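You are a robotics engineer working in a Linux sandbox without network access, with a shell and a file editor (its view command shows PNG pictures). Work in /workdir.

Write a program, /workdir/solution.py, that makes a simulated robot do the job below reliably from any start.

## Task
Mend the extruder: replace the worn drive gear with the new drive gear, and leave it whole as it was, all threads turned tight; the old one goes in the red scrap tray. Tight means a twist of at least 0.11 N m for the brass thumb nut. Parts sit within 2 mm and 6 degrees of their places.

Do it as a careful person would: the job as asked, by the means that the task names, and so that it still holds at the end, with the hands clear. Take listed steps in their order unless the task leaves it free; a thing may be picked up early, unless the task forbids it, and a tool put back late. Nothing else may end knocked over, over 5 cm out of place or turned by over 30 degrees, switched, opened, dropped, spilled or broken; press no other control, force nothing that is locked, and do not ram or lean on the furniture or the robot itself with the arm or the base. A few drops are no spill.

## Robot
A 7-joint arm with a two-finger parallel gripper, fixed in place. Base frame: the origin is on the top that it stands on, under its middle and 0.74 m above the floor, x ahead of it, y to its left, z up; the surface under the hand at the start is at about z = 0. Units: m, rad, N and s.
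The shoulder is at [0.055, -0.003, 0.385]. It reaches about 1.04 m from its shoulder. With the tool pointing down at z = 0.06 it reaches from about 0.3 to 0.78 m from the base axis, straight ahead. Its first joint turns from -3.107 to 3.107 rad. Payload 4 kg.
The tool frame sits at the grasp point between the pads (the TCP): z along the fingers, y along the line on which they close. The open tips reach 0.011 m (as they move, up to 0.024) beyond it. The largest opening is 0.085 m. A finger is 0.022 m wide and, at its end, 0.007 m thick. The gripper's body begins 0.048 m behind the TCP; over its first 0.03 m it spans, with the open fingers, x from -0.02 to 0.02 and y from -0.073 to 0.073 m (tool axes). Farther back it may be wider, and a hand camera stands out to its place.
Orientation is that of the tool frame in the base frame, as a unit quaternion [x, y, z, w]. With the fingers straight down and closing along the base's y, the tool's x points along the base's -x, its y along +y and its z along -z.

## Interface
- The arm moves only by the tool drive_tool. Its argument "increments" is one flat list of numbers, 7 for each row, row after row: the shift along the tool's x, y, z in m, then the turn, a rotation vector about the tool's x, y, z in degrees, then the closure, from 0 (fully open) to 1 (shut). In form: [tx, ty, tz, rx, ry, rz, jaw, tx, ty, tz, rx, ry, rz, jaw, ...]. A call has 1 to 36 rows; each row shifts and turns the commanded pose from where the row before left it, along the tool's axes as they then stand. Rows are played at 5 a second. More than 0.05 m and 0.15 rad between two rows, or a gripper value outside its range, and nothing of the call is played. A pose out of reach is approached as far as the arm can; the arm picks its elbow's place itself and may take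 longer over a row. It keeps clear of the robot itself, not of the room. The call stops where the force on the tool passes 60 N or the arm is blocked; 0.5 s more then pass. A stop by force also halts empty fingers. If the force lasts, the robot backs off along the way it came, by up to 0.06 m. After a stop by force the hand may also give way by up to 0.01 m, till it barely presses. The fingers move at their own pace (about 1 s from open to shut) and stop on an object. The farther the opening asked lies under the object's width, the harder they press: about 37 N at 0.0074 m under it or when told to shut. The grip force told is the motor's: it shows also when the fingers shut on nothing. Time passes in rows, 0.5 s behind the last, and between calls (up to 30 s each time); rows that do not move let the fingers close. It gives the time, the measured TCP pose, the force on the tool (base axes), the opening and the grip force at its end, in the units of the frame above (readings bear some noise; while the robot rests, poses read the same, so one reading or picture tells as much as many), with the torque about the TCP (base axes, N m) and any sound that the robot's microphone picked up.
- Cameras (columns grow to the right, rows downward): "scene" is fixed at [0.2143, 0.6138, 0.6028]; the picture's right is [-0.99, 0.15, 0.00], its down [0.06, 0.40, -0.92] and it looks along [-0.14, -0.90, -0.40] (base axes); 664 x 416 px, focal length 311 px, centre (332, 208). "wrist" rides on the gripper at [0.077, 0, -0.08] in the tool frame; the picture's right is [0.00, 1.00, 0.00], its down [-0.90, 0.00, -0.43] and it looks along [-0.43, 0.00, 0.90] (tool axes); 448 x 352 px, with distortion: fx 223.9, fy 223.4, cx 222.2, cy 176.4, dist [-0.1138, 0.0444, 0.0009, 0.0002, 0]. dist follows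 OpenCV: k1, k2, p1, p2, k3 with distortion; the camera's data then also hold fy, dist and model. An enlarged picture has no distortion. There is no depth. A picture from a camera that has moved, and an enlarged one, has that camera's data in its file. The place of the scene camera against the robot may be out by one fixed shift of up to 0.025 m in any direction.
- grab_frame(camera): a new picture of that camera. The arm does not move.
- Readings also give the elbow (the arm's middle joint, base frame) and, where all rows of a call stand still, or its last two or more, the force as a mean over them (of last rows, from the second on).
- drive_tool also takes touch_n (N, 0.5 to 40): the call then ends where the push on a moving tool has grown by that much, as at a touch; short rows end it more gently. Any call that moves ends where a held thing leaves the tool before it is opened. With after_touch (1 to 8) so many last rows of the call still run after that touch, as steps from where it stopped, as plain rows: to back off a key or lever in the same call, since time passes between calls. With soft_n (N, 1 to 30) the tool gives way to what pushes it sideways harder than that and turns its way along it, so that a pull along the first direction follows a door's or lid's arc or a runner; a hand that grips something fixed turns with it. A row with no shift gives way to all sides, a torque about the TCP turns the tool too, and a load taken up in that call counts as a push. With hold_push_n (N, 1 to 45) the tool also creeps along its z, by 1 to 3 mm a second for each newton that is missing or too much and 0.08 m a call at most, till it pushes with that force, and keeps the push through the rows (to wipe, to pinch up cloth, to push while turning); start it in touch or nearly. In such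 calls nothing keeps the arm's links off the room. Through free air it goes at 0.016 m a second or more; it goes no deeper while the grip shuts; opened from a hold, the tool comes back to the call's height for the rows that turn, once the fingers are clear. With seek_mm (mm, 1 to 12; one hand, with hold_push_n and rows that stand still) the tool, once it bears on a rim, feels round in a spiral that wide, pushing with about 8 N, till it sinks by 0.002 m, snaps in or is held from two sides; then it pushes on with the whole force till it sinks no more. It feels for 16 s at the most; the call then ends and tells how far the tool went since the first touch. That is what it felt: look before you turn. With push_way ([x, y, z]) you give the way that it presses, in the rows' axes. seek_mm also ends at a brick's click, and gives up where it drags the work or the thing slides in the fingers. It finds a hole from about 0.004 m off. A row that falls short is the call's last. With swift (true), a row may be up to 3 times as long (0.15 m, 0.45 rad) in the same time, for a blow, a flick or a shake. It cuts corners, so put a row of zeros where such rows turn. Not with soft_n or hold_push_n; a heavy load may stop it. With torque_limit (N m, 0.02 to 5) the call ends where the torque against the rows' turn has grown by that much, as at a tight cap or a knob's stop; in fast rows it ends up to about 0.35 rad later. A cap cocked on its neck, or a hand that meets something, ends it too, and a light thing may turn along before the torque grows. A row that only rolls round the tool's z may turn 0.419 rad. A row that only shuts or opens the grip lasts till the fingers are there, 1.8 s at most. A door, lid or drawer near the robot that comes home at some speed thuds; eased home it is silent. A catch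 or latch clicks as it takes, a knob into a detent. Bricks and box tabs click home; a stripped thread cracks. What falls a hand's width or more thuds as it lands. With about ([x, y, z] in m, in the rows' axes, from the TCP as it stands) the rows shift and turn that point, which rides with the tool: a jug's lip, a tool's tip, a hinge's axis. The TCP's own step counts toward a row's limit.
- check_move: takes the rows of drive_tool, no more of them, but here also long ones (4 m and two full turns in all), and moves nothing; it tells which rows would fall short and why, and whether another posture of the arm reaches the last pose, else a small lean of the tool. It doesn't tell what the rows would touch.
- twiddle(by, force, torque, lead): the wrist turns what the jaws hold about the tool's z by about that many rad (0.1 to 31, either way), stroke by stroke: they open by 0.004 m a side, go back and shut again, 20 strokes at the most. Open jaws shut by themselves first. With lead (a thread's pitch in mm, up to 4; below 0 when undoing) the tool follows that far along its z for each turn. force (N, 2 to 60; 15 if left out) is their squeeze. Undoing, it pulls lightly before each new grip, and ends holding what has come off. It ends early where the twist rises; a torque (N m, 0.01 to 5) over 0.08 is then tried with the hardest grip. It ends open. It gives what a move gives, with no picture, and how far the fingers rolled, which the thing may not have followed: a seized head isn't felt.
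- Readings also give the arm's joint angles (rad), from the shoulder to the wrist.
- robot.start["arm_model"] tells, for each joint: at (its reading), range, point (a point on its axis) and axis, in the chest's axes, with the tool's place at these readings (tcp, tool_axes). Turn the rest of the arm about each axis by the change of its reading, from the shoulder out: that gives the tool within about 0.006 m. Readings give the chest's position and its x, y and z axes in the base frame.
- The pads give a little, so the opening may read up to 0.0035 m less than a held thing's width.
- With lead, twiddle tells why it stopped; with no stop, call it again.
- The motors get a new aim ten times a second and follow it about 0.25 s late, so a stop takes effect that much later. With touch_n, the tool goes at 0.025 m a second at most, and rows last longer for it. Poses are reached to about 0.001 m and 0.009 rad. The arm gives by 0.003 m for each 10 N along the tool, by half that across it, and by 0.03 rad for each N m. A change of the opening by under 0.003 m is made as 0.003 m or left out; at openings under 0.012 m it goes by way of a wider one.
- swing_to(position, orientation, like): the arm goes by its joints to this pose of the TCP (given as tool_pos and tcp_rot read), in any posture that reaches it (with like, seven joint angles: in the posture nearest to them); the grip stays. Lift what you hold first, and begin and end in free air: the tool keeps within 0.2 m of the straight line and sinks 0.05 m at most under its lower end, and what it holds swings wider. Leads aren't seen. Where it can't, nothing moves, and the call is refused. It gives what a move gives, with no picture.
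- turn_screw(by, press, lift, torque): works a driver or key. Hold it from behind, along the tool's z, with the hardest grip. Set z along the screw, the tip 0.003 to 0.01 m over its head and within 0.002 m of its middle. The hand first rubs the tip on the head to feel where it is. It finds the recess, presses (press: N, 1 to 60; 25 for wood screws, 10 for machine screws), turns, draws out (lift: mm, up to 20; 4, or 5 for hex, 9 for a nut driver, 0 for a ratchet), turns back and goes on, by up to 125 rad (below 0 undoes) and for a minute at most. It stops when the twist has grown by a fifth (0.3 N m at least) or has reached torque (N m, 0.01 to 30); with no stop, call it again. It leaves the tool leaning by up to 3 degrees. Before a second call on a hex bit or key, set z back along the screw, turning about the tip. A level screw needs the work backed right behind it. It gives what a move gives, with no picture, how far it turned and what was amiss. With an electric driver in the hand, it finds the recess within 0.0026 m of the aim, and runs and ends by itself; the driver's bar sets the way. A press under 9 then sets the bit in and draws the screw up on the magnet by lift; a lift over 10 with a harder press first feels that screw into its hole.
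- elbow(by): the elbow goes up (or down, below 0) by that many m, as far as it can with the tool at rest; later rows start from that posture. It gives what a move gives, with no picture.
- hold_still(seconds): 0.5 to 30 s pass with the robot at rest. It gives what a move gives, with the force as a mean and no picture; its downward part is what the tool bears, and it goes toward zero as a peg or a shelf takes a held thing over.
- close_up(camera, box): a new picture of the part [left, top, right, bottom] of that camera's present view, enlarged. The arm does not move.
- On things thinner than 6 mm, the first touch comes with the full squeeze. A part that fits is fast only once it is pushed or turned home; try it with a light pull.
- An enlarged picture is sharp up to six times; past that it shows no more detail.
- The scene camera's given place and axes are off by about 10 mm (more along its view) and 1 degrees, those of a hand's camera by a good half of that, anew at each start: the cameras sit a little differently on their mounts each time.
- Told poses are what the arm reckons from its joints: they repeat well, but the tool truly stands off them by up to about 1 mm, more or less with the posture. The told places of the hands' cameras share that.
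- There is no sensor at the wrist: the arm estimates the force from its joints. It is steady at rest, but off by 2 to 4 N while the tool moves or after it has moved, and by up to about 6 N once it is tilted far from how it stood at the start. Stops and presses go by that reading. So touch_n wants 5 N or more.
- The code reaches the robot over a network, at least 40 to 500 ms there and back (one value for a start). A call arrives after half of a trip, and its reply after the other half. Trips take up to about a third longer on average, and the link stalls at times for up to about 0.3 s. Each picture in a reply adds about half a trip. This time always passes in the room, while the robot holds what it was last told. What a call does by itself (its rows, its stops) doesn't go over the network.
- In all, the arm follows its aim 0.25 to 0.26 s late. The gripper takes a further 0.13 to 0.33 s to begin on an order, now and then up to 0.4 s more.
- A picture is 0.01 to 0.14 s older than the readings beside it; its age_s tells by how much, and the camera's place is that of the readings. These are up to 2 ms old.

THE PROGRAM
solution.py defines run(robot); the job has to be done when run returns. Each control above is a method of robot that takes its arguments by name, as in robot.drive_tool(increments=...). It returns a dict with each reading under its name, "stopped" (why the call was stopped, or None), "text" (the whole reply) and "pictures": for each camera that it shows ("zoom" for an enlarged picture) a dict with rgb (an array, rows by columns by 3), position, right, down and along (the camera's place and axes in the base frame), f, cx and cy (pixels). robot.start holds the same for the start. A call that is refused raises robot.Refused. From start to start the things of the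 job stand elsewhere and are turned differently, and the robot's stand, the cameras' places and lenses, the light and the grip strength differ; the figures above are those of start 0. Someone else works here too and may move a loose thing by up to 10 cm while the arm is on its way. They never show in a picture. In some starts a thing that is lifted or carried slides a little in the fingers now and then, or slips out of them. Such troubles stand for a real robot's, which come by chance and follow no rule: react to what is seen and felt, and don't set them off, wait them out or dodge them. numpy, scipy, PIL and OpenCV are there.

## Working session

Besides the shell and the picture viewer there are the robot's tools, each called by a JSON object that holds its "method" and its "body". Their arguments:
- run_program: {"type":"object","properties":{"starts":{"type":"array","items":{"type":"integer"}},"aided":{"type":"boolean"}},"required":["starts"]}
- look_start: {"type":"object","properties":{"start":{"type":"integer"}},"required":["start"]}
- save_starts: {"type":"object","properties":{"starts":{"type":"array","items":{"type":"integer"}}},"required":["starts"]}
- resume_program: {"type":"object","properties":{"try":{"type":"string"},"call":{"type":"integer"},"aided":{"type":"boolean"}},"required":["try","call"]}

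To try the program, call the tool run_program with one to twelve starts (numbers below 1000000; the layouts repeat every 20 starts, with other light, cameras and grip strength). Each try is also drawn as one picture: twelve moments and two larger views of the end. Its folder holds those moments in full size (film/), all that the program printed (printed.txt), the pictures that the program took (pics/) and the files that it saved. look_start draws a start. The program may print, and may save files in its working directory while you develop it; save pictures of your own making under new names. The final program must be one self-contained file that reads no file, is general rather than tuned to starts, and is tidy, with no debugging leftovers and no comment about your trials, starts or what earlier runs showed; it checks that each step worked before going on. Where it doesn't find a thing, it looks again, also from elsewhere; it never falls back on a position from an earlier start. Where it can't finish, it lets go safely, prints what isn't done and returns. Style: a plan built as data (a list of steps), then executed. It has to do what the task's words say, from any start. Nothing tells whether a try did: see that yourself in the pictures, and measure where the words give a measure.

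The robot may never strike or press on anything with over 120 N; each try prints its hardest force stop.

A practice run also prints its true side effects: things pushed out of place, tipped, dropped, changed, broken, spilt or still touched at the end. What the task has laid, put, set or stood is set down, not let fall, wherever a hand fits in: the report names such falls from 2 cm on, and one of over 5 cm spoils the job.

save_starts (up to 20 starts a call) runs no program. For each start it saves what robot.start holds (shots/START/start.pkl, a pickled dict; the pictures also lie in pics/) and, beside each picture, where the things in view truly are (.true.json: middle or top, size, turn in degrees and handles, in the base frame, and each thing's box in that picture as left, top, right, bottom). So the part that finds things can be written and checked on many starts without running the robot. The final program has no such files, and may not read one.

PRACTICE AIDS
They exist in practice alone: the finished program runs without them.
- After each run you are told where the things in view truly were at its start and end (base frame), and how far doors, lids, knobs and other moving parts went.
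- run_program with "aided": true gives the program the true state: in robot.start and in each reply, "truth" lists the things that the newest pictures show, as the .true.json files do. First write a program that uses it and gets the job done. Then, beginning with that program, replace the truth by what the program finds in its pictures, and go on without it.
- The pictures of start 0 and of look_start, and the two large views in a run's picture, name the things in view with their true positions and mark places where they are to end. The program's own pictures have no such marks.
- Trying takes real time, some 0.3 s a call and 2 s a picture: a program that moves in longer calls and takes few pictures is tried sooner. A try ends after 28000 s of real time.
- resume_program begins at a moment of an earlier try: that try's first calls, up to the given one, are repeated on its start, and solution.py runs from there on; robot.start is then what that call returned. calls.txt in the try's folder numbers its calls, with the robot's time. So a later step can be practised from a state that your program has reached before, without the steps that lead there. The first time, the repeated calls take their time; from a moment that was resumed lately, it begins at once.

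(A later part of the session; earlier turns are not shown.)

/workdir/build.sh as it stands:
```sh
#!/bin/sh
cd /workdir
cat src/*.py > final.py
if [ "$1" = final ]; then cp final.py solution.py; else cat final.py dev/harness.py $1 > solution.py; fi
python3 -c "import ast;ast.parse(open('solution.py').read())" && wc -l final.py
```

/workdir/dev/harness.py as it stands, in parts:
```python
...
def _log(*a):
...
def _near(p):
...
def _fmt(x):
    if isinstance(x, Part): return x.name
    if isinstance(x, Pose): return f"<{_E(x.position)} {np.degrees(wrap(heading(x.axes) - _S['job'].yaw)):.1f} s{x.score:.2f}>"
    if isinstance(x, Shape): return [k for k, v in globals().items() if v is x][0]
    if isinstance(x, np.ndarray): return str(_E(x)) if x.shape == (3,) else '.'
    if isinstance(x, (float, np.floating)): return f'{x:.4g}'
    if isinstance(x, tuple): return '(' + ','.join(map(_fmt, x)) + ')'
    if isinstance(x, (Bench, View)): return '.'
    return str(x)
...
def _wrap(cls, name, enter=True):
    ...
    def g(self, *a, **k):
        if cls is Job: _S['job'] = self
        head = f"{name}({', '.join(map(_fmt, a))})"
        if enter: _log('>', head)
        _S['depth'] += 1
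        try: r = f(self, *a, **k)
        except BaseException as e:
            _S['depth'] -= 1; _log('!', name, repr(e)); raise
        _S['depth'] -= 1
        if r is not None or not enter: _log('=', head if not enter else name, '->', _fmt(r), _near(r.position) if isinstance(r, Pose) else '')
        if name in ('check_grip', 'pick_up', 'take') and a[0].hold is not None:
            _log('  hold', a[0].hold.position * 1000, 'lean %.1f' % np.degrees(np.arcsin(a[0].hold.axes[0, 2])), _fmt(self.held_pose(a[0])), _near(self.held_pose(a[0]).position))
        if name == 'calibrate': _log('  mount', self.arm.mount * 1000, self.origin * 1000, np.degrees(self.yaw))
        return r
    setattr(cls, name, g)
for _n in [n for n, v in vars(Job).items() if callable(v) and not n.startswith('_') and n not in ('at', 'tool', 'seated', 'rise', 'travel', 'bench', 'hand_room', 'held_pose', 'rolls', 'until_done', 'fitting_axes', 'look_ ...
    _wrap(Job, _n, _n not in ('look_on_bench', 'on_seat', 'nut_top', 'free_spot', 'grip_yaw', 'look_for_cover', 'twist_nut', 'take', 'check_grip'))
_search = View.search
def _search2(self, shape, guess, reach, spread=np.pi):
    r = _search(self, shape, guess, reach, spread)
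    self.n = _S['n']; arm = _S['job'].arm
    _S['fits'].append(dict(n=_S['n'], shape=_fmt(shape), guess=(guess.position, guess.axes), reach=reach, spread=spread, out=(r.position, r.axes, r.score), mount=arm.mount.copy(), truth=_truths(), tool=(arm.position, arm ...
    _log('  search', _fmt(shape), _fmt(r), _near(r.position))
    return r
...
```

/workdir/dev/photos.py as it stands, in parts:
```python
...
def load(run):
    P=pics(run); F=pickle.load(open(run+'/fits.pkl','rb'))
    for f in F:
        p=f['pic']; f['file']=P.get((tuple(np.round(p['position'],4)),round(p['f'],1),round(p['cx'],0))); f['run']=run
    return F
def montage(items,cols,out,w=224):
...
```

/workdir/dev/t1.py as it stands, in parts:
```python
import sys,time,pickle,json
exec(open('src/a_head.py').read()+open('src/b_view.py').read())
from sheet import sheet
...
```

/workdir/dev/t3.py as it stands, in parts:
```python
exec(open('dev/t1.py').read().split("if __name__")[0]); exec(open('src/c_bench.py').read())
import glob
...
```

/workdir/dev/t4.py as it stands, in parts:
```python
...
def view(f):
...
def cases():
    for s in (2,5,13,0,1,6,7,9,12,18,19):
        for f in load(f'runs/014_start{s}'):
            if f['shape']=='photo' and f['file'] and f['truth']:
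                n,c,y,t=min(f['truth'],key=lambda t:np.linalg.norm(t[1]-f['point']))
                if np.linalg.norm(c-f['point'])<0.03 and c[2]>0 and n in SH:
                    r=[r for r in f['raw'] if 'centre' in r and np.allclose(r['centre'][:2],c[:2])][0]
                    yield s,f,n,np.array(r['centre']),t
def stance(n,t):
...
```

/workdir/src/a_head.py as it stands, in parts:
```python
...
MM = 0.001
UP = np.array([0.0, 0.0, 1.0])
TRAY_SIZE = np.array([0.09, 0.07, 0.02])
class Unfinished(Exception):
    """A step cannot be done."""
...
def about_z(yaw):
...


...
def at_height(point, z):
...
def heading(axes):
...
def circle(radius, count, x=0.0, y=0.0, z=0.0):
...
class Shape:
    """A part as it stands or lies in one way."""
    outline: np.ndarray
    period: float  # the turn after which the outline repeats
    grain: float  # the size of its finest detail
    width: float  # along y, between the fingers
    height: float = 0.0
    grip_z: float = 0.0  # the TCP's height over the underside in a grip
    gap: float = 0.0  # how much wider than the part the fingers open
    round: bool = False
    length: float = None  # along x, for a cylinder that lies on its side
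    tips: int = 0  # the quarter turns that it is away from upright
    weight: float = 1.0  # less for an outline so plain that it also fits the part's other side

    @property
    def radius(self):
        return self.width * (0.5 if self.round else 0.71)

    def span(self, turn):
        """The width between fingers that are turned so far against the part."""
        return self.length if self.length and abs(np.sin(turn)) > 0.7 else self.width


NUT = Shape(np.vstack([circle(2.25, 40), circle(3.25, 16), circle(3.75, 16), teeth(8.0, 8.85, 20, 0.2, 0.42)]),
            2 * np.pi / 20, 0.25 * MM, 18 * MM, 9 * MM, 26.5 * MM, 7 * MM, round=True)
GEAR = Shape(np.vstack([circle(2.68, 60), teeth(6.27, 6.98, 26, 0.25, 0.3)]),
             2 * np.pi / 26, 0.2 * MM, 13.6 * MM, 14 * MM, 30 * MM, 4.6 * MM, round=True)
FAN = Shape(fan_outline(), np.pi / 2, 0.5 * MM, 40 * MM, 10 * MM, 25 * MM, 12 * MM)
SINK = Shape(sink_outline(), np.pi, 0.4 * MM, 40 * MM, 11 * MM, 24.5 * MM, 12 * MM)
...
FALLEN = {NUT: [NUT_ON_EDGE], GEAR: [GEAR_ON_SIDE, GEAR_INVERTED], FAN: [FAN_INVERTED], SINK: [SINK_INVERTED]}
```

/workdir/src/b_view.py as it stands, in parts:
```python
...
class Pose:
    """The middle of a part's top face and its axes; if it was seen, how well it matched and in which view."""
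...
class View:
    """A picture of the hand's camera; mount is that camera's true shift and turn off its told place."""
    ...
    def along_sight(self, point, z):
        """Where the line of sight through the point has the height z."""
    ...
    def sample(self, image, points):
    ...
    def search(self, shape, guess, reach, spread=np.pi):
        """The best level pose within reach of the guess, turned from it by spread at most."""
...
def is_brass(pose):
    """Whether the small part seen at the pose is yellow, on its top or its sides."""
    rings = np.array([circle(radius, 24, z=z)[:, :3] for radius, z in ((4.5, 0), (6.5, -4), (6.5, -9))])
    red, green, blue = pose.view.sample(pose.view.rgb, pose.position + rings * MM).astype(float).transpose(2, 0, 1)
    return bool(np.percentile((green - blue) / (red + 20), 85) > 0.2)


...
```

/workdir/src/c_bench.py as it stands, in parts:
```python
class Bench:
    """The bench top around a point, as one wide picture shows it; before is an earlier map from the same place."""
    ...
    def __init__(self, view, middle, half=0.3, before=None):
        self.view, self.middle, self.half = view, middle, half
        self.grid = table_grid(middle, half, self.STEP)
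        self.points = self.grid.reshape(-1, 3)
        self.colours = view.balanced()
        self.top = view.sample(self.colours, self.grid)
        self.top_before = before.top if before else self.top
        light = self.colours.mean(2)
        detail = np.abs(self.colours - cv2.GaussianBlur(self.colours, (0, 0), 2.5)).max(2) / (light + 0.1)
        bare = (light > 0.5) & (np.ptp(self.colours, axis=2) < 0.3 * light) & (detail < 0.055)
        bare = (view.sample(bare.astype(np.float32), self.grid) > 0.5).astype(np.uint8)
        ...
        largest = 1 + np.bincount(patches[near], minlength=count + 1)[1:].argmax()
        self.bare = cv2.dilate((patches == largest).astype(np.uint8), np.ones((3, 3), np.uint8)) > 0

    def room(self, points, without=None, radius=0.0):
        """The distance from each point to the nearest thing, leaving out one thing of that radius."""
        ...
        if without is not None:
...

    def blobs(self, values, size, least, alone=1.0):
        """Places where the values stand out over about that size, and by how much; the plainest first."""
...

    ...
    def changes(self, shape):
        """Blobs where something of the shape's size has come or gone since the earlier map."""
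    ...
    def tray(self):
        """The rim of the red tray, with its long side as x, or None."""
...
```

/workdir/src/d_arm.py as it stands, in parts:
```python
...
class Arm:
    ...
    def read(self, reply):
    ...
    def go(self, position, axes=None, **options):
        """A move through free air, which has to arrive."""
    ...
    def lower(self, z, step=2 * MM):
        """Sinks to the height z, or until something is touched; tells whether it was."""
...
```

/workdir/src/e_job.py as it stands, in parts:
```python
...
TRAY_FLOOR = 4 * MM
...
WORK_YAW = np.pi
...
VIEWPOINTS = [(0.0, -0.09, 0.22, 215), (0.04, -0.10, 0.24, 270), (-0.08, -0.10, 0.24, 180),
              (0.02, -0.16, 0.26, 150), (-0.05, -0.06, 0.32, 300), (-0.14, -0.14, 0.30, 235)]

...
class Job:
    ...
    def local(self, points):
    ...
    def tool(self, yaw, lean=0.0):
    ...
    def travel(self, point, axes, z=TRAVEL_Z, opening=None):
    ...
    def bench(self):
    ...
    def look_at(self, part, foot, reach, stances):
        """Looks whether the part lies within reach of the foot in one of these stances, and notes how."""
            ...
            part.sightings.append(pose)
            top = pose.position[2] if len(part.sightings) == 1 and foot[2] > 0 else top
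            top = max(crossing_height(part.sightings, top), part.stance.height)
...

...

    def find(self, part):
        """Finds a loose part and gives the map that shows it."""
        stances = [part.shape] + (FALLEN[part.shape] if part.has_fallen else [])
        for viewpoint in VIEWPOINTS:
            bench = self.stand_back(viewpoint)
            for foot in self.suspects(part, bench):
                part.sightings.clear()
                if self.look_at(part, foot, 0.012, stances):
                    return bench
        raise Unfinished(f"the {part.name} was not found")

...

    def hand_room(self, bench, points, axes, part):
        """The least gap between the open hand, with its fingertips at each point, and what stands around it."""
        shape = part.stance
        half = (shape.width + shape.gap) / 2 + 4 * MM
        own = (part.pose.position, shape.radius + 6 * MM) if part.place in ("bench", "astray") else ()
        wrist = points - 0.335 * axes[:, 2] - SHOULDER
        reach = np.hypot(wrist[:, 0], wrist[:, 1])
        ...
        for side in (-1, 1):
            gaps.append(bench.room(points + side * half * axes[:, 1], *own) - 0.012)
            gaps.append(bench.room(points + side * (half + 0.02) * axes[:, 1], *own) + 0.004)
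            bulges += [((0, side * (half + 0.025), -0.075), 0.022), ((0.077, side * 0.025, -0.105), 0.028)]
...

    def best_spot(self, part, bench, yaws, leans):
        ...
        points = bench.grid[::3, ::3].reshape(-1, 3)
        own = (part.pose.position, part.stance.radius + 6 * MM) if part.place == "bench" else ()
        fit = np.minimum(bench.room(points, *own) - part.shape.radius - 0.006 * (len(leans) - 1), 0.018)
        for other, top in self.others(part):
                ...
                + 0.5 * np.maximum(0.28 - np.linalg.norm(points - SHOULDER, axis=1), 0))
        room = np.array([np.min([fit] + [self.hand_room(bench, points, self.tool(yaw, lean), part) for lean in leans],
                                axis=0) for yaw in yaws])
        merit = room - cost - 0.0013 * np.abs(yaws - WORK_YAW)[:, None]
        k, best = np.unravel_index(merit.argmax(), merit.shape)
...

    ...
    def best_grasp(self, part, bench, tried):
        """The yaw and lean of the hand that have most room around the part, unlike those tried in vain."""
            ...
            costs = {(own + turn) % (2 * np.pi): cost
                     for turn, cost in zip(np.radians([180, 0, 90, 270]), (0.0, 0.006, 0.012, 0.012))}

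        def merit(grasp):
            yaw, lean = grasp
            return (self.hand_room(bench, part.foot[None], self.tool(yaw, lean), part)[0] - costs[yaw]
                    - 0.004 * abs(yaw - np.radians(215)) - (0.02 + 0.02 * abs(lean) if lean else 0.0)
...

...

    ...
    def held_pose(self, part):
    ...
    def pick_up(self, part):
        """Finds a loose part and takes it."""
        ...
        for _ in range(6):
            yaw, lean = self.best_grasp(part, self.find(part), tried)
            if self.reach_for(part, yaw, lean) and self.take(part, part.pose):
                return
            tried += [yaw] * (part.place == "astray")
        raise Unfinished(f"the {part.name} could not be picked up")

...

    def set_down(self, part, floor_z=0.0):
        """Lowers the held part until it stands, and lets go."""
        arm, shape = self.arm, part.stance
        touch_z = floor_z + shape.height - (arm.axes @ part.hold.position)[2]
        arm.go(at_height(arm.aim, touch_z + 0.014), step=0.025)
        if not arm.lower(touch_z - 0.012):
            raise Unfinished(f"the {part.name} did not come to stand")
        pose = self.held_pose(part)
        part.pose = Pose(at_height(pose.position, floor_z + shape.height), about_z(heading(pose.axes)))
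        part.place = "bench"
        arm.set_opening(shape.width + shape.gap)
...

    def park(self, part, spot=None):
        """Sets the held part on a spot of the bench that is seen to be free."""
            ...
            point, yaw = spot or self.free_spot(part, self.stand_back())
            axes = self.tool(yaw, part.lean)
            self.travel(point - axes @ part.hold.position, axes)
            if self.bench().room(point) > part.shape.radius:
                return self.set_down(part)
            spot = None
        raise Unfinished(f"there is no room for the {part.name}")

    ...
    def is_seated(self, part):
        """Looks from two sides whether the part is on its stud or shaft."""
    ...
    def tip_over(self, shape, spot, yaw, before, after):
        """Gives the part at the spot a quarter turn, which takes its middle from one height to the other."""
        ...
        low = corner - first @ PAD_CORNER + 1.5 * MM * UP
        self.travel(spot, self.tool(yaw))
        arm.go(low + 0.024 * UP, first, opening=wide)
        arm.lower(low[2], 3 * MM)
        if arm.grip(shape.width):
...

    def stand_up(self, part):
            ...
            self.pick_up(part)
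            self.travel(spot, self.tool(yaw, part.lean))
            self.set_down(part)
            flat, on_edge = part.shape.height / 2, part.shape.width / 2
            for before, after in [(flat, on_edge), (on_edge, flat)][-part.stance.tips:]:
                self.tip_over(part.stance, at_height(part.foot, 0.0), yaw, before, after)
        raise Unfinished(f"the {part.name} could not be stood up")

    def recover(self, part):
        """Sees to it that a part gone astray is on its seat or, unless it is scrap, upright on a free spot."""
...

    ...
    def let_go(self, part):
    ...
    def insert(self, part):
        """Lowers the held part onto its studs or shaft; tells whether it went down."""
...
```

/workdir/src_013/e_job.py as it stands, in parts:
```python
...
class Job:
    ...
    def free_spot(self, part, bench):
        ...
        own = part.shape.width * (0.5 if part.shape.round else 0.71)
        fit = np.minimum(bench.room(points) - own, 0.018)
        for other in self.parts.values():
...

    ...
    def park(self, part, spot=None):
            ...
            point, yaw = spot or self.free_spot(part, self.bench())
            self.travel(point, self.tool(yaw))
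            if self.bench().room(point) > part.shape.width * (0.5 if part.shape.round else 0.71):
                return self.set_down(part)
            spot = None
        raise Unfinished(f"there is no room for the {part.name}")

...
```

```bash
    # -- taking parts off and putting them on

    def let_go(self, part):
        part.place = "seat"
        self.arm.set_opening(part.shape.width + part.shape.gap)

    def reach_down(self, point):
        """Lowers the open fingers to the point, trying a little to each side if they land on something."""
        arm = self.arm
        above = arm.aim[2]
        for aside in (0.0, 0.8 * MM, -0.8 * MM, 1.6 * MM, -1.6 * MM):
            arm.go(at_height(point + aside * arm.aim_axes[:, 0], above))
            if not arm.lower(point[2], 3 * MM) or arm.position[2] < point[2] + 2 * MM:
                return
            arm.go(at_height(arm.aim, above))
        raise Unfinished("the fingers do not fit in")

    def lift_off(self, part):
        """Takes the part off its studs or shaft."""
        arm, shape = self.arm, part.shape
        if shape is NUT:
            self.unscrew(part)
        else:
            seat = self.at(*part.seat)
            self.travel(seat, self.tool(WORK_YAW), opening=shape.width + shape.gap)
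            arm.go(seat + (shape.grip_z + 0.016) * UP, step=0.02, rest=1)
            self.reach_down(seat + shape.grip_z * UP)
            if not self.take(part, self.seated(part)):
                raise Unfinished(f"the {part.name} could not be gripped")
        start = arm.aim
        if not arm.move(at_height(start, part.entry_z + shape.height + part.hold.position[2] + 4 * MM), step=5 * MM):
            arm.lower(start[2])
            self.let_go(part)
            raise Unfinished(f"the {part.name} is stuck")
        self.rise()

    def fitting_axes(self, part):
        """The tool's axes at which the held part has the turn of its seat."""
        if part.shape.round:
            return self.tool(WORK_YAW)
        turn = heading(self.held_pose(part).axes) - heading(self.arm.axes)
        yaw = np.radians(170) + (-turn - np.radians(170)) % (2 * np.pi)
        while yaw > np.radians(300):
            yaw -= part.shape.period
        return self.tool(yaw)

    def insert(self, part):
        """Lowers the held part onto its studs or shaft; tells whether it went down."""
        arm, shape, axes = self.arm, part.shape, self.fitting_axes(part)
        seat = self.seated(part).position
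        entry = at_height(seat, part.entry_z + shape.height)
        slack = 8 * MM if shape is NUT else 4 * MM
        self.travel(seat - axes @ part.hold.position, axes)
        for attempt in range(3):
            arm.go(entry + 8 * MM * UP - axes @ part.hold.position, step=0.02, rest=2)
            self.check_grip(part)
            home_z = (seat - axes @ part.hold.position)[2]
            arm.go(entry + 3 * MM * UP - axes @ part.hold.position, rest=1)
            arm.lower(home_z - 4 * MM)
            if arm.position[2] - home_z > slack:
                arm.play([(NO_MOVE, NO_MOVE, 0.0)] * 4, hold_push_n=8, seek_mm=2 + attempt)
            if arm.position[2] - home_z > slack:
                arm.lower(home_z - 4 * MM)
            if arm.position[2] - home_z < slack:
                return True
            arm.go(at_height(arm.aim, entry[2] + 8 * MM + part.hold.position[2]), step=5 * MM)
        return False

    # -- the steps of the plan

    def take_off(self, part):
        if part.place == "seat":
            spot = self.free_spot(part, self.stand_back())
            self.lift_off(part)
            self.park(part, spot)

    def scrap(self, part):
        if part.place == "seat":
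            self.find_tray()
            self.lift_off(part)
        else:
            self.pick_up(part)
        for _ in range(6):
            self.travel(self.tray.position, self.tool(WORK_YAW, part.lean))
            tray = self.bench().tray()
            if tray and apart(tray.position, self.arm.position) < 0.012:
                break
            self.tray = tray
            if tray is None:
                self.find_tray()
        else:
            raise Unfinished("the scrap tray could not be reached")
        self.set_down(part, TRAY_FLOOR)
        part.place = "tray"
        if not self.look_at(part, part.foot, 0.012, [GEAR] + FALLEN[GEAR] * part.has_fallen):
            raise Slipped

    def put_on(self, part):
        for _ in range(4):
            if part.place == "seat":
                return
            self.pick_up(part)
            if abs(part.lean) < 0.1 and self.insert(part):
                self.let_go(part)
                if not self.is_seated(part):
                    raise Slipped
            else:
                self.park(part)
        raise Unfinished(f"the {part.name} does not go on")

    def screw_on(self, nut):
        """Runs the nut down until it is as low as it was and the fingers slide on it."""
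        self.put_on(nut)
        self.over_nut(nut)
        last_strokes = False
        for _ in range(10):
            turns = (self.nut_top(nut) - nut.tight_z) / PITCH
            if last_strokes and turns < 1:
                return
            last_strokes = turns < 2.5
            count = np.ceil((max(turns, 0) + 0.6) / STROKE_TURNS) if last_strokes else 5
            self.strokes(int(count), -1, 1.5 * MM if turns > 5 else 0.0)
        raise Unfinished(f"the {nut.name} does not run down its thread")

    def tighten(self, nut):
        """Turns the nut on until the wrist feels it stand the twist that counts as tight."""
        arm, wide = self.arm, NUT.width + NUT.gap
        self.over_nut(nut)
        start = arm.aim
        for _ in range(6):
            arm.play(self.rolls(1, wide, 4))
            if arm.holds_twist(TIGHT, PITCH):
                return
            arm.go(start, self.tool(STROKE_START), opening=wide)
            self.strokes(2, -1)
        raise Unfinished(f"the {nut.name} does not come tight")

    def inspect(self):
        self.travel(self.origin, self.tool(WORK_YAW), opening=WIDEST)
        for name in ("fan", "front nut", "rear nut"):
            if not self.on_seat(self.parts[name], 1.5 * MM):
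                raise Unfinished(f"the {name} is not in its place")

    def carry_out(self, step, name):
        """Does one step of the plan, taking it up again whenever its part goes astray."""
        if name is None:
            return step(self)
        part = self.parts[name]
        for _ in range(6):
            try:
                if part.place == "astray":
                    self.recover(part)
                return step(self, part)
            except Slipped:
                part.place = "astray"
        raise Unfinished(f"the {name} keeps going astray")

    def withdraw(self):
        """Sets down what is held and takes the hand clear."""
        for part in self.parts.values():
            if part.place == "hand" and self.arm.held_width:
                self.park(part)
        if self.origin is not None:
            self.rise()
            self.arm.go_round(self.at(0, -0.08, 0.25), self.tool(WORK_YAW))


PLAN = [
    ("find the extruder", Job.find_extruder, None),
    ("measure the extruder", Job.calibrate, None),
    ("find the new gear", Job.find, "new gear"),
    ("take off the front nut", Job.take_off, "front nut"),
    ("take off the rear nut", Job.take_off, "rear nut"),
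    ("take off the fan", Job.take_off, "fan"),
    ("take off the heat sink", Job.take_off, "heat sink"),
    ("put the worn gear in the scrap tray", Job.scrap, "worn gear"),
    ("put on the new gear", Job.put_on, "new gear"),
    ("put on the heat sink", Job.put_on, "heat sink"),
    ("put on the fan", Job.put_on, "fan"),
    ("screw on the rear nut", Job.screw_on, "rear nut"),
    ("screw on the front nut", Job.screw_on, "front nut"),
    ("tighten the rear nut", Job.tighten, "rear nut"),
    ("tighten the front nut", Job.tighten, "front nut"),
    ("inspect the extruder", Job.inspect, None),
]


def run(robot):
    job = Job(robot)
    for number, (_, step, name) in enumerate(PLAN):
        try:
            job.carry_out(step, name)
        except (Unfinished, robot.Refused) as trouble:
            print(f"Stopped: {trouble}. Not done: {'; '.join(title for title, _, _ in PLAN[number:])}.")
            break
    else:
        print("The extruder is mended.")
    try:
        job.withdraw()
    except (Unfinished, Slipped, robot.Refused) as trouble:
        print(f"The hand could not be taken clear: {trouble}.")
E
./build.sh; python3 -m pyflakes final.py 2>&1 | head
```

```text
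1270 final.py
python3.13: No module named pyflakes
```

```bash
cd /workdir && cat > dev/ed.py <<'E'
def sub(path, old, new):
    path = {'a':'src/a_head.py','b':'src/b_view.py','c':'src/c_bench.py','d':'src/d_arm.py','e':'src/e_job.py'}.get(path, path)
    s=open(path).read(); assert s.count(old)==1,(path,old,s.count(old)); open(path,'w').write(s.replace(old,new))
E
PYTHONPATH=$PYTHONPATH:dev python3 - <<'E'
from ed import sub
s=open('src/c_bench.py').read()
i=s.index("    def room("); j=s.index("    def blobs(")
s=s[:i]+'''    def leave_out(self, top, radius):
        """Counts the bench as bare where it is covered or hidden by the thing with that top and radius."""
        for z in (0.0, top[2] / 2, top[2]):
            smear = self.view.along_sight(at_height(top, z), 0.0)
            self.bare[np.linalg.norm(self.grid - smear, axis=2) < radius] = True
        self.measure_gaps()

    def measure_gaps(self):
        bare = np.pad(cv2.medianBlur(self.bare.astype(np.uint8), 3), 1)
        self.gaps = cv2.distanceTransform(bare, cv2.DIST_L2, 5)[1:-1, 1:-1] * self.STEP

    def room(self, points):
        """The distance from each point to the nearest thing."""
        cells = np.rint((np.asarray(points)[..., :2] - self.grid[0, 0, :2]) / self.STEP).astype(int)
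        cells = np.clip(cells, 0, len(self.gaps) - 1)
        return self.gaps[cells[..., 1], cells[..., 0]]

'''+s[j:]
s=s.replace('''np.ones((3, 3), np.uint8)) > 0
''','''np.ones((3, 3), np.uint8)) > 0
        self.measure_gaps()
''')
open('src/c_bench.py','w').write(s)
sub('e','''        own = (part.pose.position, shape.radius + 6 * MM) if part.place in ("bench", "astray") else ()
''','')
sub('e','axes[:, 1], *own) - 0.012','axes[:, 1]) - 0.012')
sub('e','axes[:, 1], *own) + 0.004','axes[:, 1]) + 0.004')
sub('e','''        own = (part.pose.position, part.stance.radius + 6 * MM) if part.place == "bench" else ()
''','')
sub('e','bench.room(points, *own)','bench.room(points)')
sub('e','''    def hand_room(self, bench, points, axes, part):''','''    def hand_room(self, bench, points, axes, shape):''')
sub('e','''        shape = part.stance
        half = (shape''','''        half = (shape''')
sub('e','''        room = np.array([np.min([fit] + [self.hand_room(bench, points, self.tool(yaw, lean), part) for lean in leans],
                                axis=0) for yaw in yaws])
''','''        room = np.array([[self.hand_room(bench, points, self.tool(yaw, lean), part.stance) for lean in leans]
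                         for yaw in yaws])
        room = np.minimum(room.min(1), fit)
''')
sub('e','self.tool(yaw, lean), part)[0]','self.tool(yaw, lean), shape)[0]')
sub('e','''    def find(self, part):
        """Finds a loose part and gives the map that shows it."""
        stances = [part.shape] + (FALLEN[part.shape] if part.has_fallen else [])
        for viewpoint in VIEWPOINTS:
''','''    def find(self, part, first=0):
        """Finds a loose part, beginning with that viewpoint, and gives the map of what lies around it."""
        for viewpoint in VIEWPOINTS[first:] + VIEWPOINTS[:first]:
''')
sub('e','''                if self.look_at(part, foot, 0.012, stances):
''','''                if self.look_at(part, foot, 0.012, part.stances):
                    bench.leave_out(part.pose.position, part.stance.radius + 6 * MM)
''')
sub('e','''    @property
    def foot(self):''','''    @property
    def stances(self):
        return [self.shape] + (FALLEN[self.shape] if self.has_fallen else [])

    @property
    def foot(self):''')
sub('e','''            yaw, lean = self.best_grasp(part, self.find(part), tried)
''','''            yaw, lean = self.best_grasp(part, self.find(part, len(tried) // 2), tried)
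''')
sub('e','''            tried += [yaw] * (part.place == "astray")
''','''            tried.append(yaw)
''')
sub('e','(0.0, 0.006, 0.012, 0.012)','(0.0, 0.006, 0.014, 0.012)')
sub('e','len(part.sightings) == 1 and foot[2] > 0 else','len(part.sightings) == 1 and foot[2] > 0.03 else')
sub('e','''    def set_down(self, part, floor_z=0.0):
        """Lowers the held part until it stands, and lets go."""
        arm, shape = self.arm, part.stance
        touch_z = floor_z + shape.height - (arm.axes @ part.hold.position)[2]
        arm.go(at_height(arm.aim, touch_z + 0.014), step=0.025)
        if not arm.lower(touch_z - 0.012):
            raise Unfinished(f"the {part.name} did not come to stand")
        pose = self.held_pose(part)
        part.pose = Pose(at_height(pose.position, floor_z + shape.height), about_z(heading(pose.axes)))
''','''    def set_down(self, part, point, yaw):
        """Lowers the held part until it stands on the point below, and lets go."""
        arm, shape, axes = self.arm, part.stance, self.tool(yaw, part.lean)
        top = point + shape.height * UP
        touch = top - axes @ part.hold.position
        arm.go(touch + 0.014 * UP, axes, step=0.025)
        if not arm.lower(touch[2] - 0.012):
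            raise Unfinished(f"the {part.name} did not come to stand")
        part.pose = Pose(top, about_z(heading(self.held_pose(part).axes)))
''')
sub('e','''            axes = self.tool(yaw, part.lean)
            self.travel(point - axes @ part.hold.position, axes)
            if self.bench().room(point) > part.shape.radius:
                return self.set_down(part)
''','''            self.travel(point, self.tool(yaw))
            if self.bench().room(point) > part.shape.radius:
                return self.set_down(part, point, yaw)
''')
sub('e','''            self.travel(spot, self.tool(yaw, part.lean))
            self.set_down(part)
''','''            self.travel(spot, self.tool(yaw))
            self.set_down(part, spot, yaw)
''')
sub('e','self.tip_over(part.stance, at_height(part.foot, 0.0), yaw, before, after)','self.tip_over(part.stance, spot, yaw, before, after)')
sub('e','''        self.travel(spot, self.tool(yaw))
        arm.go(low + 0.024''','''        arm.go(low + 0.024''')
sub('e','''        else:
            self.pick_up(part)
        for _ in range(6):
            self.travel(self.tray.position, self.tool(WORK_YAW, part.lean))
''','''        elif not self.pick_up_scrap(part):
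            return
        for _ in range(6):
            self.travel(self.tray.position, self.tool(WORK_YAW))
''')
sub('e','''        self.set_down(part, TRAY_FLOOR)
        part.place = "tray"
        if not self.look_at(part, part.foot, 0.012, [GEAR] + FALLEN[GEAR] * part.has_fallen):
            raise Slipped
''','''        self.set_down(part, at_height(tray.position, TRAY_FLOOR), WORK_YAW)
        part.place = "tray"
        if not self.look_at(part, part.foot, 0.012, part.stances):
            raise Slipped
''')
sub('e','''    def recover(self, part):''','''    def pick_up_scrap(self, part):
        """Picks up scrap that has fallen, unless it lies in the tray where the fingers cannot get at it."""
        try:
            self.pick_up(part)
        except Unfinished:
            if part.pose is None or np.any(np.abs((part.foot - self.tray.position) @ self.tray.axes)[:2] > TRAY_SIZE[:2] / 2):
                raise
            part.place = "tray"
        return part.place == "hand"

    def recover(self, part):''')
sub('e','''        for _ in range(4):
            if part.place == "seat":
                return
            self.pick_up(part)
            if abs(part.lean) < 0.1 and self.insert(part):
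                self.let_go(part)
                if not self.is_seated(part):
                    raise Slipped
            else:
                self.park(part)
        raise''','''        if part.place == "seat":
            return
        for _ in range(4):
            self.pick_up(part)
            if abs(part.lean) < 0.1 and self.insert(part):
                self.let_go(part)
                if not self.is_seated(part):
                    raise Slipped
                return
            self.park(part)
        raise''')
sub('e','(-0.14, -0.14, 0.30, 235)','(-0.10, -0.12, 0.28, 320)')
E
./build.sh; cat > dev/t6.py <<'E'
from t4 import *
import collections, glob
G=collections.defaultdict(list)
def measure(v,p):
    rings = np.array([circle(radius, 24, z=z)[:, :3] for radius, z in ((4.5, 0), (6.5, -4), (6.5, -9))])
    r,g,b = v.sample(v.rgb, p + rings * MM).astype(float).transpose(2, 0, 1)
    return np.percentile((g-b)/(r+20),85)
for run in sorted(glob.glob('runs/01[34]_start*')):
    for f in load(run):
        if not f['file'] or not f['truth']: continue
        p=f['out'][0] if 'out' in f else f['point']
        if f['shape'] not in ('photo','GEAR','NUT'): continue
        n,c,y,t=min(f['truth'],key=lambda t:np.linalg.norm(t[1]-p))
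        if n in('nut','new','worn') and np.linalg.norm(c-p)<0.012:
            G[n,'side' if 45<t<135 else 'inv' if t>135 else 'up','high' if c[2]>0.03 else 'low'].append((round(measure(view(f),c),2),run[-7:]))
for k in sorted(G):
    a=sorted(G[k]); print(k,len(a),a[:2],a[len(a)//2][0],a[-2:])
E
PYTHONPATH=$PYTHONPATH:dev python3 dev/t6.py | sed 's/np.float64//g'
```

```text
1286 final.py
('new', 'inv', 'low') 8 [((0.38), '_start2'), ((0.38), '_start5')] 0.39 [((0.41), '_start5'), ((0.42), '_start2')]
('new', 'side', 'low') 14 [((0.38), '_start2'), ((0.38), '_start5')] 0.4 [((0.41), 'start13'), ((0.41), 'start18')]
('new', 'up', 'high') 16 [((0.35), '_start3'), ((0.36), '_start0')] 0.39 [((0.4), 'start17'), ((0.42), '_start4')]
('new', 'up', 'low') 120 [((0.22), 'start19'), ((0.23), 'start17')] 0.39 [((0.43), '_start4'), ((0.43), '_start4')]
('nut', 'inv', 'high') 1 [((0.4), 'start18')] 0.4 [((0.4), 'start18')]
('nut', 'inv', 'low') 17 [((0.07), '_start2'), ((0.17), 'start13')] 0.39 [((0.41), '_start1'), ((0.41), '_start2')]
('nut', 'side', 'low') 12 [((0.31), '_start4'), ((0.32), '_start4')] 0.39 [((0.4), '_start9'), ((0.45), 'start17')]
('nut', 'up', 'high') 284 [((0.35), '_start0'), ((0.35), '_start0')] 0.37 [((0.41), 'start18'), ((0.43), '_start4')]
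('nut', 'up', 'low') 116 [((0.09), '_start2'), ((0.21), '_start5')] 0.39 [((0.43), '_start4'), ((0.44), '_start2')]
('worn', 'side', 'low') 3 [((0.12), '_start7'), ((0.13), 'start18')] 0.13 [((0.13), 'start18'), ((0.16), '_start6')]
('worn', 'up', 'high') 14 [((0.02), '_start0'), ((0.02), '_start3')] 0.07 [((0.09), '_start1'), ((0.13), '_start4')]
('worn', 'up', 'low') 3 [((0.03), 'start19'), ((0.05), '_start9')] 0.05 [((0.05), '_start9'), ((0.06), 'start12')]
```

```bash
cd /workdir && cat >> dev/t6.py <<'E'
items=[]
for run in sorted(glob.glob('runs/01[34]_start*')):
    for f in load(run):
        if not f['file'] or not f['truth'] or f['shape'] not in ('photo','GEAR','NUT'): continue
        p=f['out'][0] if 'out' in f else f['point']
        n,c,y,t=min(f['truth'],key=lambda t:np.linalg.norm(t[1]-p))
        if n in('nut','new','worn') and np.linalg.norm(c-p)<0.012:
            m=measure(view(f),c)
            if (n!='worn' and m<0.3) or (n=='worn' and m>0.11): items.append((f['file'],f'{n} {m:.2f} {run[-7:]}'))
print(len(items)); montage(items[:24],6,'pics/m.png',240)
E
PYTHONPATH=$PYTHONPATH:dev python3 dev/t6.py | tail -1
```

```text
14
```

View /workdir/pics/m.png

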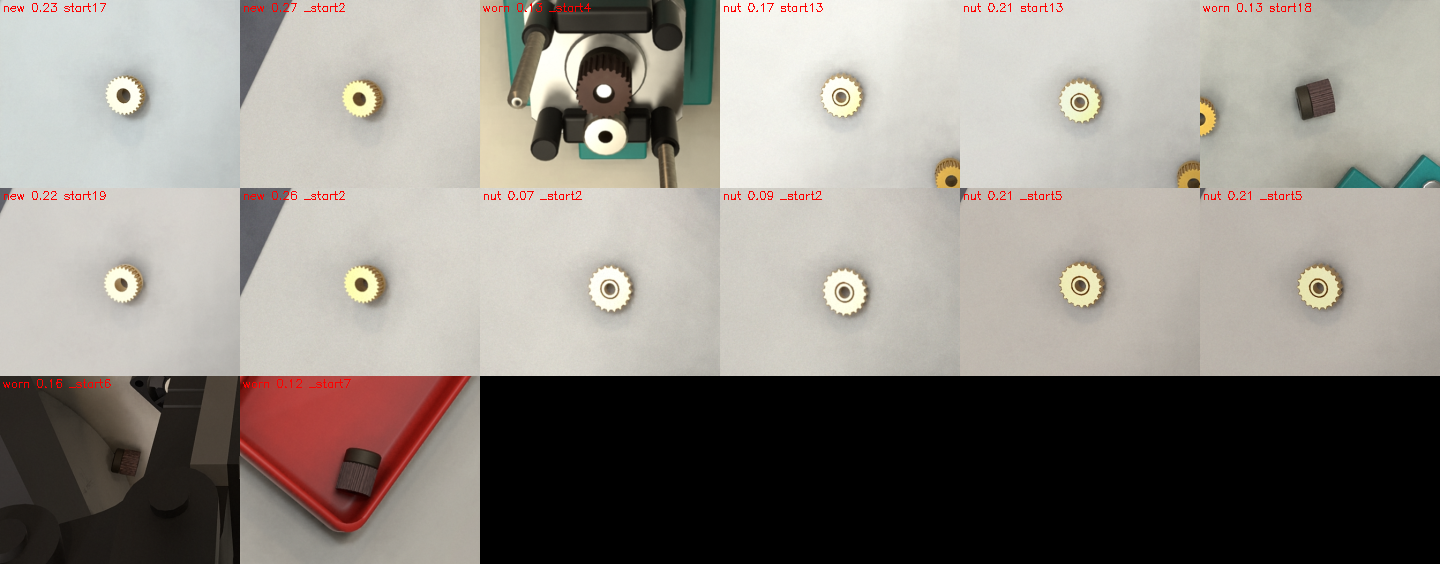

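```bash
cd /workdir && PYTHONPATH=$PYTHONPATH:dev python3 - <<'E'
from ed import sub
sub('b','''    """Whether the small part seen at the pose is yellow, on its top or its sides."""''','''    """Whether the small part seen at the pose is yellow, on its top or its sides, or has a glaring top."""''')
sub('b','''85) > 0.2)''','''85) > 0.24 or np.median(red[0]) > 190)''')
s=open('dev/harness.py').read()
s=s.replace("""n not in ('at', 'tool', 'seated', 'rise', 'travel', 'bench', 'hand_room', 'held_pose', 'rolls', 'until_done', 'fitting_axes', 'look_for')]""",
"""n not in ('at', 'tool', 'local', 'others', 'seated', 'rise', 'travel', 'bench', 'hand_room', 'held_pose', 'rolls', 'carry_out', 'fitting_axes', 'look_for', 'note_hold', 'look_again', 'best_spot', 'is_part', 'let_go')]""")
s=s.replace("""('look_on_bench', 'on_seat', 'nut_top', 'free_spot', 'grip_yaw', 'look_for_cover', 'twist_nut', 'take', 'check_grip'))""","""('look_at', 'on_seat', 'nut_top', 'free_spot', 'tipping_spot', 'best_grasp', 'suspects', 'look_for_cover', 'take', 'check_grip'))""")
s=s.replace("""    if isinstance(x, tuple): return""","""    if isinstance(x, (tuple, list)): return""")
s=s.replace("""        if name == 'calibrate':""","""        if name == 'look_at' and r: _log('  now', _fmt(a[0].stance), _fmt(a[0].pose), _near(a[0].pose.position))
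        if name == 'calibrate':""")
s=s.replace("_log('  search', _fmt(shape), _fmt(r), _near(r.position))","_log('  search', _fmt(shape), _fmt(r))")
open('dev/harness.py','w').write(s)
E
./build.sh; ls runs/014_start6/pics | head -20; ls runs/014_start6/pics | wc -l; grep -nE "frame|DROP" runs/014_start6/log.txt | cut -c1-200 | head -40
```

```text
1286 final.py
000_scene.json
000_scene.png
000_wrist.json
000_wrist.png
006_wrist.json
006_wrist.png
007_zoom.json
007_zoom.png
008_zoom.json
008_zoom.png
011_zoom.json
011_zoom.png
012_wrist.json
012_wrist.png
017_zoom.json
017_zoom.png
019_zoom.json
019_zoom.png
022_zoom.json
022_zoom.png
98
7:   5    8.3   frame new(210,220,14) sink(317,150,75) fan(317,150,84) nut(317,172,93) nut(317,128,93) tray(338,327,20)
19:  10   12.2    frame new(210,220,14) sink(317,150,75) fan(317,150,84) nut(317,172,93) nut(317,128,93) tray(338,327,20)
43:  29   40.3    frame new(26,-126,14) sink(0,-1,75) fan(0,-1,84) nut(-16,-17,93) nut(15,14,93) tray(-140,-112,20)
52:  33   43.5   frame new(26,-126,14) sink(0,-1,75) fan(0,-1,84) nut(-16,-17,93) nut(15,14,93) tray(-140,-112,20)
123:  75  169.7   frame new(26,-126,14) sink(0,-1,75) fan(0,-1,85) nut(936,-2635,-719/90) nut(15,14,93) tray(-140,-112,20)
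125:  75  169.7  DROP front nut back [-21.2 -80.6 140. ] [-15.5 -15.5 140. ] 1 2
132:  79  172.5   frame new(26,-126,14) sink(0,-1,75) fan(0,-1,85) nut(936,-2635,-719/90) nut(15,14,93) tray(-140,-112,20)
203: 121  297.4   frame new(27,-126,14) sink(0,-1,75) fan(0,-1,85) nut(936,-2635,-719/90) nut(12,-126,19/90) tray(-140,-112,20)
205: 121  297.4  DROP rear nut back [-21.2 -80.6 140. ] [ 15.5  15.5 140. ] 0 3
212: 125  300.3   frame new(27,-126,14) sink(0,-1,75) fan(0,-1,85) nut(936,-2635,-719/90) nut(12,-126,19/90) tray(-140,-112,20)
232: 137  318.2   frame new(27,-126,14) sink(0,-1,75) fan(167,-53,10) nut(936,-2635,-719/90) nut(12,-126,19/90) tray(-140,-112,20)
234: 137  318.2  DROP fan out [  0.   0. 140.] [-25.4 -84.9 140. ] 0 3
240: 141  320.9   frame new(27,-126,14) sink(0,-1,75) fan(167,-53,10) nut(936,-2635,-719/90) nut(12,-126,19/90) tray(-140,-112,20)
261: 154  340.6   frame new(27,-126,14) sink(28,-55,18/172) fan(167,-53,10) nut(936,-2635,-719/90) nut(12,-126,19/90) worn(0,-1,62) tray(-140,-112,20)
263: 154  340.6  DROP heat sink back [ -42.4 -110.3  140. ] [  0.   0. 140.] 1 3
269: 158  343.4   frame new(27,-126,14) sink(28,-55,18/172) fan(167,-53,10) nut(936,-2635,-719/90) nut(12,-126,19/90) worn(0,-1,62) tray(-140,-112,20)
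289: 170  362.0   frame new(27,-126,14) sink(28,-55,18/172) fan(167,-53,10) nut(936,-2635,-719/90) nut(12,-126,19/90) worn(235,-50,15/90) tray(-140,-112,20)
291: 170  362.0  DROP worn gear out [  0.   0. 140.] [-139.3 -112.2  140. ] 2 5
297: 174  364.8   frame new(27,-126,14) sink(28,-55,18/172) fan(167,-53,10) nut(936,-2635,-719/90) nut(12,-126,19/90) worn(235,-50,15/90) tray(-140,-112,20)
304: 177  366.7   frame new(27,-126,14) sink(28,-55,18/172) fan(167,-53,10) nut(936,-2635,-719/90) nut(12,-126,19/90) tray(-140,-112,20)
327: 192  388.6   frame new(-222,-206,17/68) sink(28,-55,18/172) fan(167,-53,10) nut(936,-2635,-719/90) nut(10,-126,20/90) worn(235,-50,15/90) tray(-140,-112,20)
329: 192  388.6  DROP new gear back [  26.9 -124.9  140. ] [  0.   0. 140.] 2 4
```

```bash
cd /workdir && cat > dev/t7.py <<'E'
# offline: change blobs, grasps and spots on the saved drop pictures
from t4 import *
import re, json, glob, pickle
np.set_printoptions(precision=0, suppress=True)
class A: pass
def frame(run,n,mount):
    fs=sorted(glob.glob(run+'/pics/*_wrist.json')); f=[x for x in fs if int(x.split('/')[-1][:3])==n+1][0]
    d=json.load(open(f)); return View({**d,'rgb':cv2.imread(f[:-4]+'png')[...,::-1].copy()},mount)
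for s in (0,1,6,7,9,12,18,19):
    run=f'runs/014_start{s}'; F=pickle.load(open(run+'/fits.pkl','rb')); mount=F[-1]['mount']
    job=Job.__new__(Job); job.origin,job.yaw=F[-1]['E']; job.parts={}
    L=open(run+'/log.txt').read().split('\n'); first=None; frames=[]
    for k,l in enumerate(L):
        if ' frame ' in l and '~swing' in L[k-1]: frames.append(int(l.split()[0]))
        if ' DROP ' in l:
            name=re.search(r'DROP (\w+ ?\w*) (out|back)',l).group(1); sh={'fan':FAN,'heat sink':SINK}.get(name, NUT if 'nut' in name else GEAR)
            cur=frames[-1]; prev=[f for f in frames if f<cur][-1]
            b0=Bench(frame(run,prev,mount),job.origin); b=Bench(frame(run,cur,mount),job.origin,before=b0)
            ch=[(job.local(at_height(b.view.along_sight(p,sh.height/2),0))[:2]*1000,round(v,2)) for p,v in b.changes(sh)[:5]]
            land=[re.sub(r'\s+',' ',x.split('LAND')[1]) for x in L[k+1:k+6] if 'LAND' in x and x.split()[0]<=str(int(l.split()[0])+2)]
            print(s,name,land[-2:],' '.join(f'{p}{v}' for p,v in ch))
E
PYTHONPATH=$PYTHONPATH:dev python3 dev/t7.py | cut -c1-230
```

```text
Traceback (most recent call last):
  File "/workdir/dev/t7.py", line 18, in <module>
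    b0=Bench(frame(run,prev,mount),job.origin); b=Bench(frame(run,cur,mount),job.origin,before=b0)
             ~~~~~^^^^^^^^^^^^^^^^
  File "/workdir/dev/t7.py", line 7, in frame
    fs=sorted(glob.glob(run+'/pics/*_wrist.json')); f=[x for x in fs if int(x.split('/')[-1][:3])==n+1][0]
                                                      ~~~~~~~~~~~~~~~~~~~~~~~~~~~~~~~~~~~~~~~~~~~~~~~~~^^^
IndexError: list index out of range
```

```bash
cd /workdir && ls runs/014_start6/pics/*_wrist.png | xargs -n1 basename | tr '\n' ' '; grep " frame " runs/014_start6/log.txt | awk '{printf "%s ",$1}'; echo; ls runs/014_start0/pics/*_wrist.png | xargs -n1 basename | tr '\n' ' '; grep " frame " runs/014_start0/log.txt | awk '{printf "%s ",$1}'
```

```text
000_wrist.png 006_wrist.png 012_wrist.png 035_wrist.png 040_wrist.png 094_wrist.png 099_wrist.png 149_wrist.png 153_wrist.png 166_wrist.png 170_wrist.png 184_wrist.png 188_wrist.png 201_wrist.png 205_wrist.png 209_wrist.png 225_wrist.png 5 10 29 33 75 79 121 125 137 141 154 158 170 174 177 192 
000_wrist.png 006_wrist.png 016_wrist.png 019_wrist.png 042_wrist.png 046_wrist.png 099_wrist.png 104_wrist.png 154_wrist.png 160_wrist.png 173_wrist.png 177_wrist.png 191_wrist.png 195_wrist.png 5 14 17 36 40 81 86 128 133 145 149 162 166 
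```

```bash
cd /workdir && python3 - <<'E'
s=open('dev/t7.py').read()
s=s.replace("""fs=sorted(glob.glob(run+'/pics/*_wrist.json')); f=[x for x in fs if int(x.split('/')[-1][:3])==n+1][0]""","""fs=sorted(glob.glob(run+'/pics/*_wrist.json'))[1:]; ns=[int(l.split()[0]) for l in open(run+'/log.txt') if ' frame ' in l]; f=fs[ns.index(n)]""")
open('dev/t7.py','w').write(s)
E
PYTHONPATH=$PYTHONPATH:dev python3 dev/t7.py | cut -c1-230
```

```text
0 front nut [' nut [-17.4 -70.8 9. ] 0', ' nut [15.5 16.3 93. ] 0'] [-17. -73.]0.52 [ 3. 31.]0.51 [80. 26.]0.41 [129. -45.]0.4 [ 224. -120.]0.39
0 rear nut [' nut [-17.4 -70.8 9. ] 0', ' nut [ 16.7 -107.7 9. ] 0'] [  15. -108.]0.51 [48. 79.]0.51
0 fan [' fan [-0.5 1.3 85. ] 0'] [91. 47.]0.36 [158. -39.]0.35 [294.  35.]0.32 [207. 163.]0.31 [117. 196.]0.29
0 heat sink [' sink [-0.5 0.3 75. ] 0'] 
1 front nut [' nut [ 27.4 -64.1 9. ] 180', ' nut [15.2 15.7 93. ] 0'] [ 2. 29.]0.52 [ 28. -65.]0.52 [ 38. 118.]0.4 [78. 11.]0.39 [127. -60.]0.39
1 rear nut [' nut [ 27.4 -64.1 9. ] 180', ' nut [59. 13. 18.] 151'] [58. 12.]0.49 [48. 75.]0.48 [ 96. 193.]0.15
1 fan [] [ -12. -172.]0.57 [148. -56.]0.35 [ 71. 284.]0.32 [ 79. 334.]0.32 [273.   3.]0.32
1 heat sink [] [-55. -46.]0.53 [20. 46.]0.32 [ 64. 257.]0.12 [ 69. 343.]0.08
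1 worn gear [] [-68.  11.]0.53 [12. 25.]0.42 [119. -54.]0.4 [79.  3.]0.39 [ 93. 208.]0.38
1 new gear [] [ -27. -104.]0.51 [  36. -167.]0.36 [-117.  296.]0.09 [-54. -56.]0.09
6 front nut [' nut [ 935.7 -2635.4 -719. ] 90', ' nut [15.3 14.4 93. ] 0'] [ 2. 29.]0.5 [130. -47.]0.4 [84. 22.]0.4 [ 45. 128.]0.4 [ 229. -131.]0.33
6 rear nut [' nut [ 935.7 -2635.4 -719. ] 90', ' nut [ 11.8 -126.3 19. ] 90'] [48. 75.]0.49 [   7. -125.]0.41 [278.  48.]0.18 [342.  73.]0.17 [226. 133.]0.1
6 fan [' fan [166.7 -53.4 10. ] 0'] [ 88. 326.]0.41 [342.  38.]0.31 [98. 41.]0.31 [242.  -1.]0.31 [196. 134.]0.3
6 heat sink [' sink [ 28.1 -54.9 18. ] 172'] [ 28. -54.]0.53 [18. 48.]0.33 [-133.  282.]0.09
6 worn gear [' worn [235.2 -49.8 15. ] 90'] [124. -43.]0.47 [12. 24.]0.42 [83. 12.]0.4 [112. 179.]0.37 [150. -78.]0.35
6 new gear [' new [-222.2 -206.3 17. ] 68'] [  26. -122.]0.19 [279.  54.]0.18 [373.  15.]0.11 [384. -32.]0.1 [335.  58.]0.09
7 front nut [' nut [ 14.8 -203.6 9. ] 0', ' nut [16.3 16.4 93. ] 0'] [  14. -203.]0.53 [ 1. 28.]0.52 [76.  6.]0.41 [ 35. 112.]0.41 [127. -65.]0.4
7 rear nut [' nut [ 14.8 -203.6 9. ] 0', ' nut [-25.9 -73.5 9. ] 0'] [-27. -75.]0.53 [47. 75.]0.52
7 fan [' fan [ 12.1 -79.6 10. ] 180'] [ 11. -81.]0.56 [146. -61.]0.34 [294. 229.]0.33 [225. 166.]0.32 [93. 31.]0.31
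7 heat sink [' sink [119.1 -91.8 11. ] 0'] [113. -93.]0.53 [17. 41.]0.37
7 worn gear [' worn [-115.9 -84.3 20. ] 90'] [-115.  -85.]0.53 [12. 22.]0.43 [77. -3.]0.41 [116. -58.]0.4 [ 89. 194.]0.37
7 new gear [' new [-17.6 72.5 13. ] 90'] [-19.  69.]0.53 [  78. -122.]0.48 [ 291. -107.]0.28 [149. 202.]0.12
9 front nut [' nut [-58.3 -52.6 21. ] 90', ' nut [15.1 15.4 93. ] 0'] [ 3. 30.]0.51 [-57. -52.]0.48 [84. 25.]0.41 [133. -44.]0.4 [ 52. 137.]0.34
9 rear nut [' nut [-58.3 -52.6 21. ] 90', ' nut [ 4.6 -83. 9. ] 180'] [  5. -83.]0.53 [49. 79.]0.51 [233. 160.]0.24 [193. 111.]0.22 [223. 136.]0.16
9 fan [' fan [ 58.7 -321.9 -730. ] 180'] [ 92. 322.]0.43 [160. -38.]0.36 [24. 39.]0.32 [98. 44.]0.31 [202. 148.]0.31
9 heat sink [' sink [ -46.2 -118.4 26. ] 157'] [20. 43.]0.33 [ -55. -115.]0.23
9 worn gear [' worn [-115.6 -91.6 18. ] 0'] [-115.  -89.]0.54 [14. 26.]0.43 [124. -40.]0.41 [85. 15.]0.4 [325. -86.]0.34
12 front nut [' nut [-16.1 -14.9 98. ] 0', ' nut [15. 16. 93.] 0'] [ 192. -109.]0.41 [66. 23.]0.41 [ 27. 124.]0.39 [115. -42.]0.39 [295.  74.]0.31
12 rear nut [' nut [-16.1 -14.9 98. ] 0', ' nut [ 32.4 182.9 23. ] 120'] [45. 77.]0.53 [ 33. 183.]0.53
12 fan [' fan [ -3.3 -64. 10. ] 0'] [ -3. -67.]0.45 [294.  52.]0.39 [11. 37.]0.35 [137. -40.]0.33 [237.  25.]0.33
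12 heat sink [' sink [ 64.7 -70.2 11. ] 0'] [ 64. -71.]0.55 [17. 43.]0.38
12 worn gear [' worn [-75.2 -53.8 14. ] 0'] [12. 24.]0.54 [-74. -56.]0.51 [ 70. 202.]0.42 [106. -39.]0.4 [69. 12.]0.4
12 new gear [' new [92. 30.8 14. ] 0'] [124.  41.]0.47 [142. 215.]0.2 [134. 249.]0.11
18 front nut [' nut [ 34.6 -85.5 9. ] 0', ' nut [15.8 16.5 93. ] 0'] [ 3. 30.]0.52 [ 34. -87.]0.51 [80. 14.]0.41 [129. -55.]0.4 [ 41. 122.]0.39
18 rear nut [' nut [ 34.6 -85.5 9. ] 0', ' nut [ 6.7 -2.4 94. ] 180'] [48. 79.]0.45 [31. 45.]0.37 [295. 192.]0.19 [265. 173.]0.17 [116. 197.]0.17
18 fan [' fan [ 52.6 -63.5 20. ] 12'] [ 44. -63.]0.44 [ 76. 293.]0.34 [31. 43.]0.33 [152. -52.]0.33 [231. 180.]0.3
18 heat sink [' sink [ 122.2 -273.7 -729. ] 0'] [17. 47.]0.35
18 worn gear [' worn [-47.4 -66.3 16. ] 90'] [-46. -67.]0.49 [81.  5.]0.4 [ 99. 213.]0.39 [120. -52.]0.39 [10. 20.]0.38
18 new gear [' new [ 5.4 -178.4 16. ] 90'] [   4. -179.]0.53 [ -13. -103.]0.44 [196. 229.]0.18
19 front nut [' nut [ -9.5 -45.2 9. ] 0', ' nut [15.5 15.8 93. ] 0'] [ 1. 30.]0.53 [-11. -45.]0.52 [72. 14.]0.41 [ 35. 114.]0.41 [ 204. -128.]0.4
19 rear nut [' nut [ -9.5 -45.2 9. ] 0', ' nut [ 25.6 -111.2 9. ] 180'] [46. 77.]0.52 [  23. -110.]0.48
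19 fan [' fan [ 89.5 -18.2 10. ] 0'] [202. 163.]0.34 [ 82. -26.]0.33 [172. 120.]0.32 [294.  16.]0.31 [257.   8.]0.31
19 heat sink [' sink [ -8.5 -64.2 24. ] 160'] [17. 45.]0.35 [ -7. -53.]0.29
19 worn gear [' worn [-132.4 -111.3 18. ] 0'] [-132. -111.]0.52 [12. 24.]0.45 [ 292. -105.]0.44 [112. -52.]0.41 [73.  7.]0.39
19 new gear [] [ 59. -52.]0.54 [-11. -54.]0.44 [  1. -97.]0.33 [ -11. -159.]0.09
```

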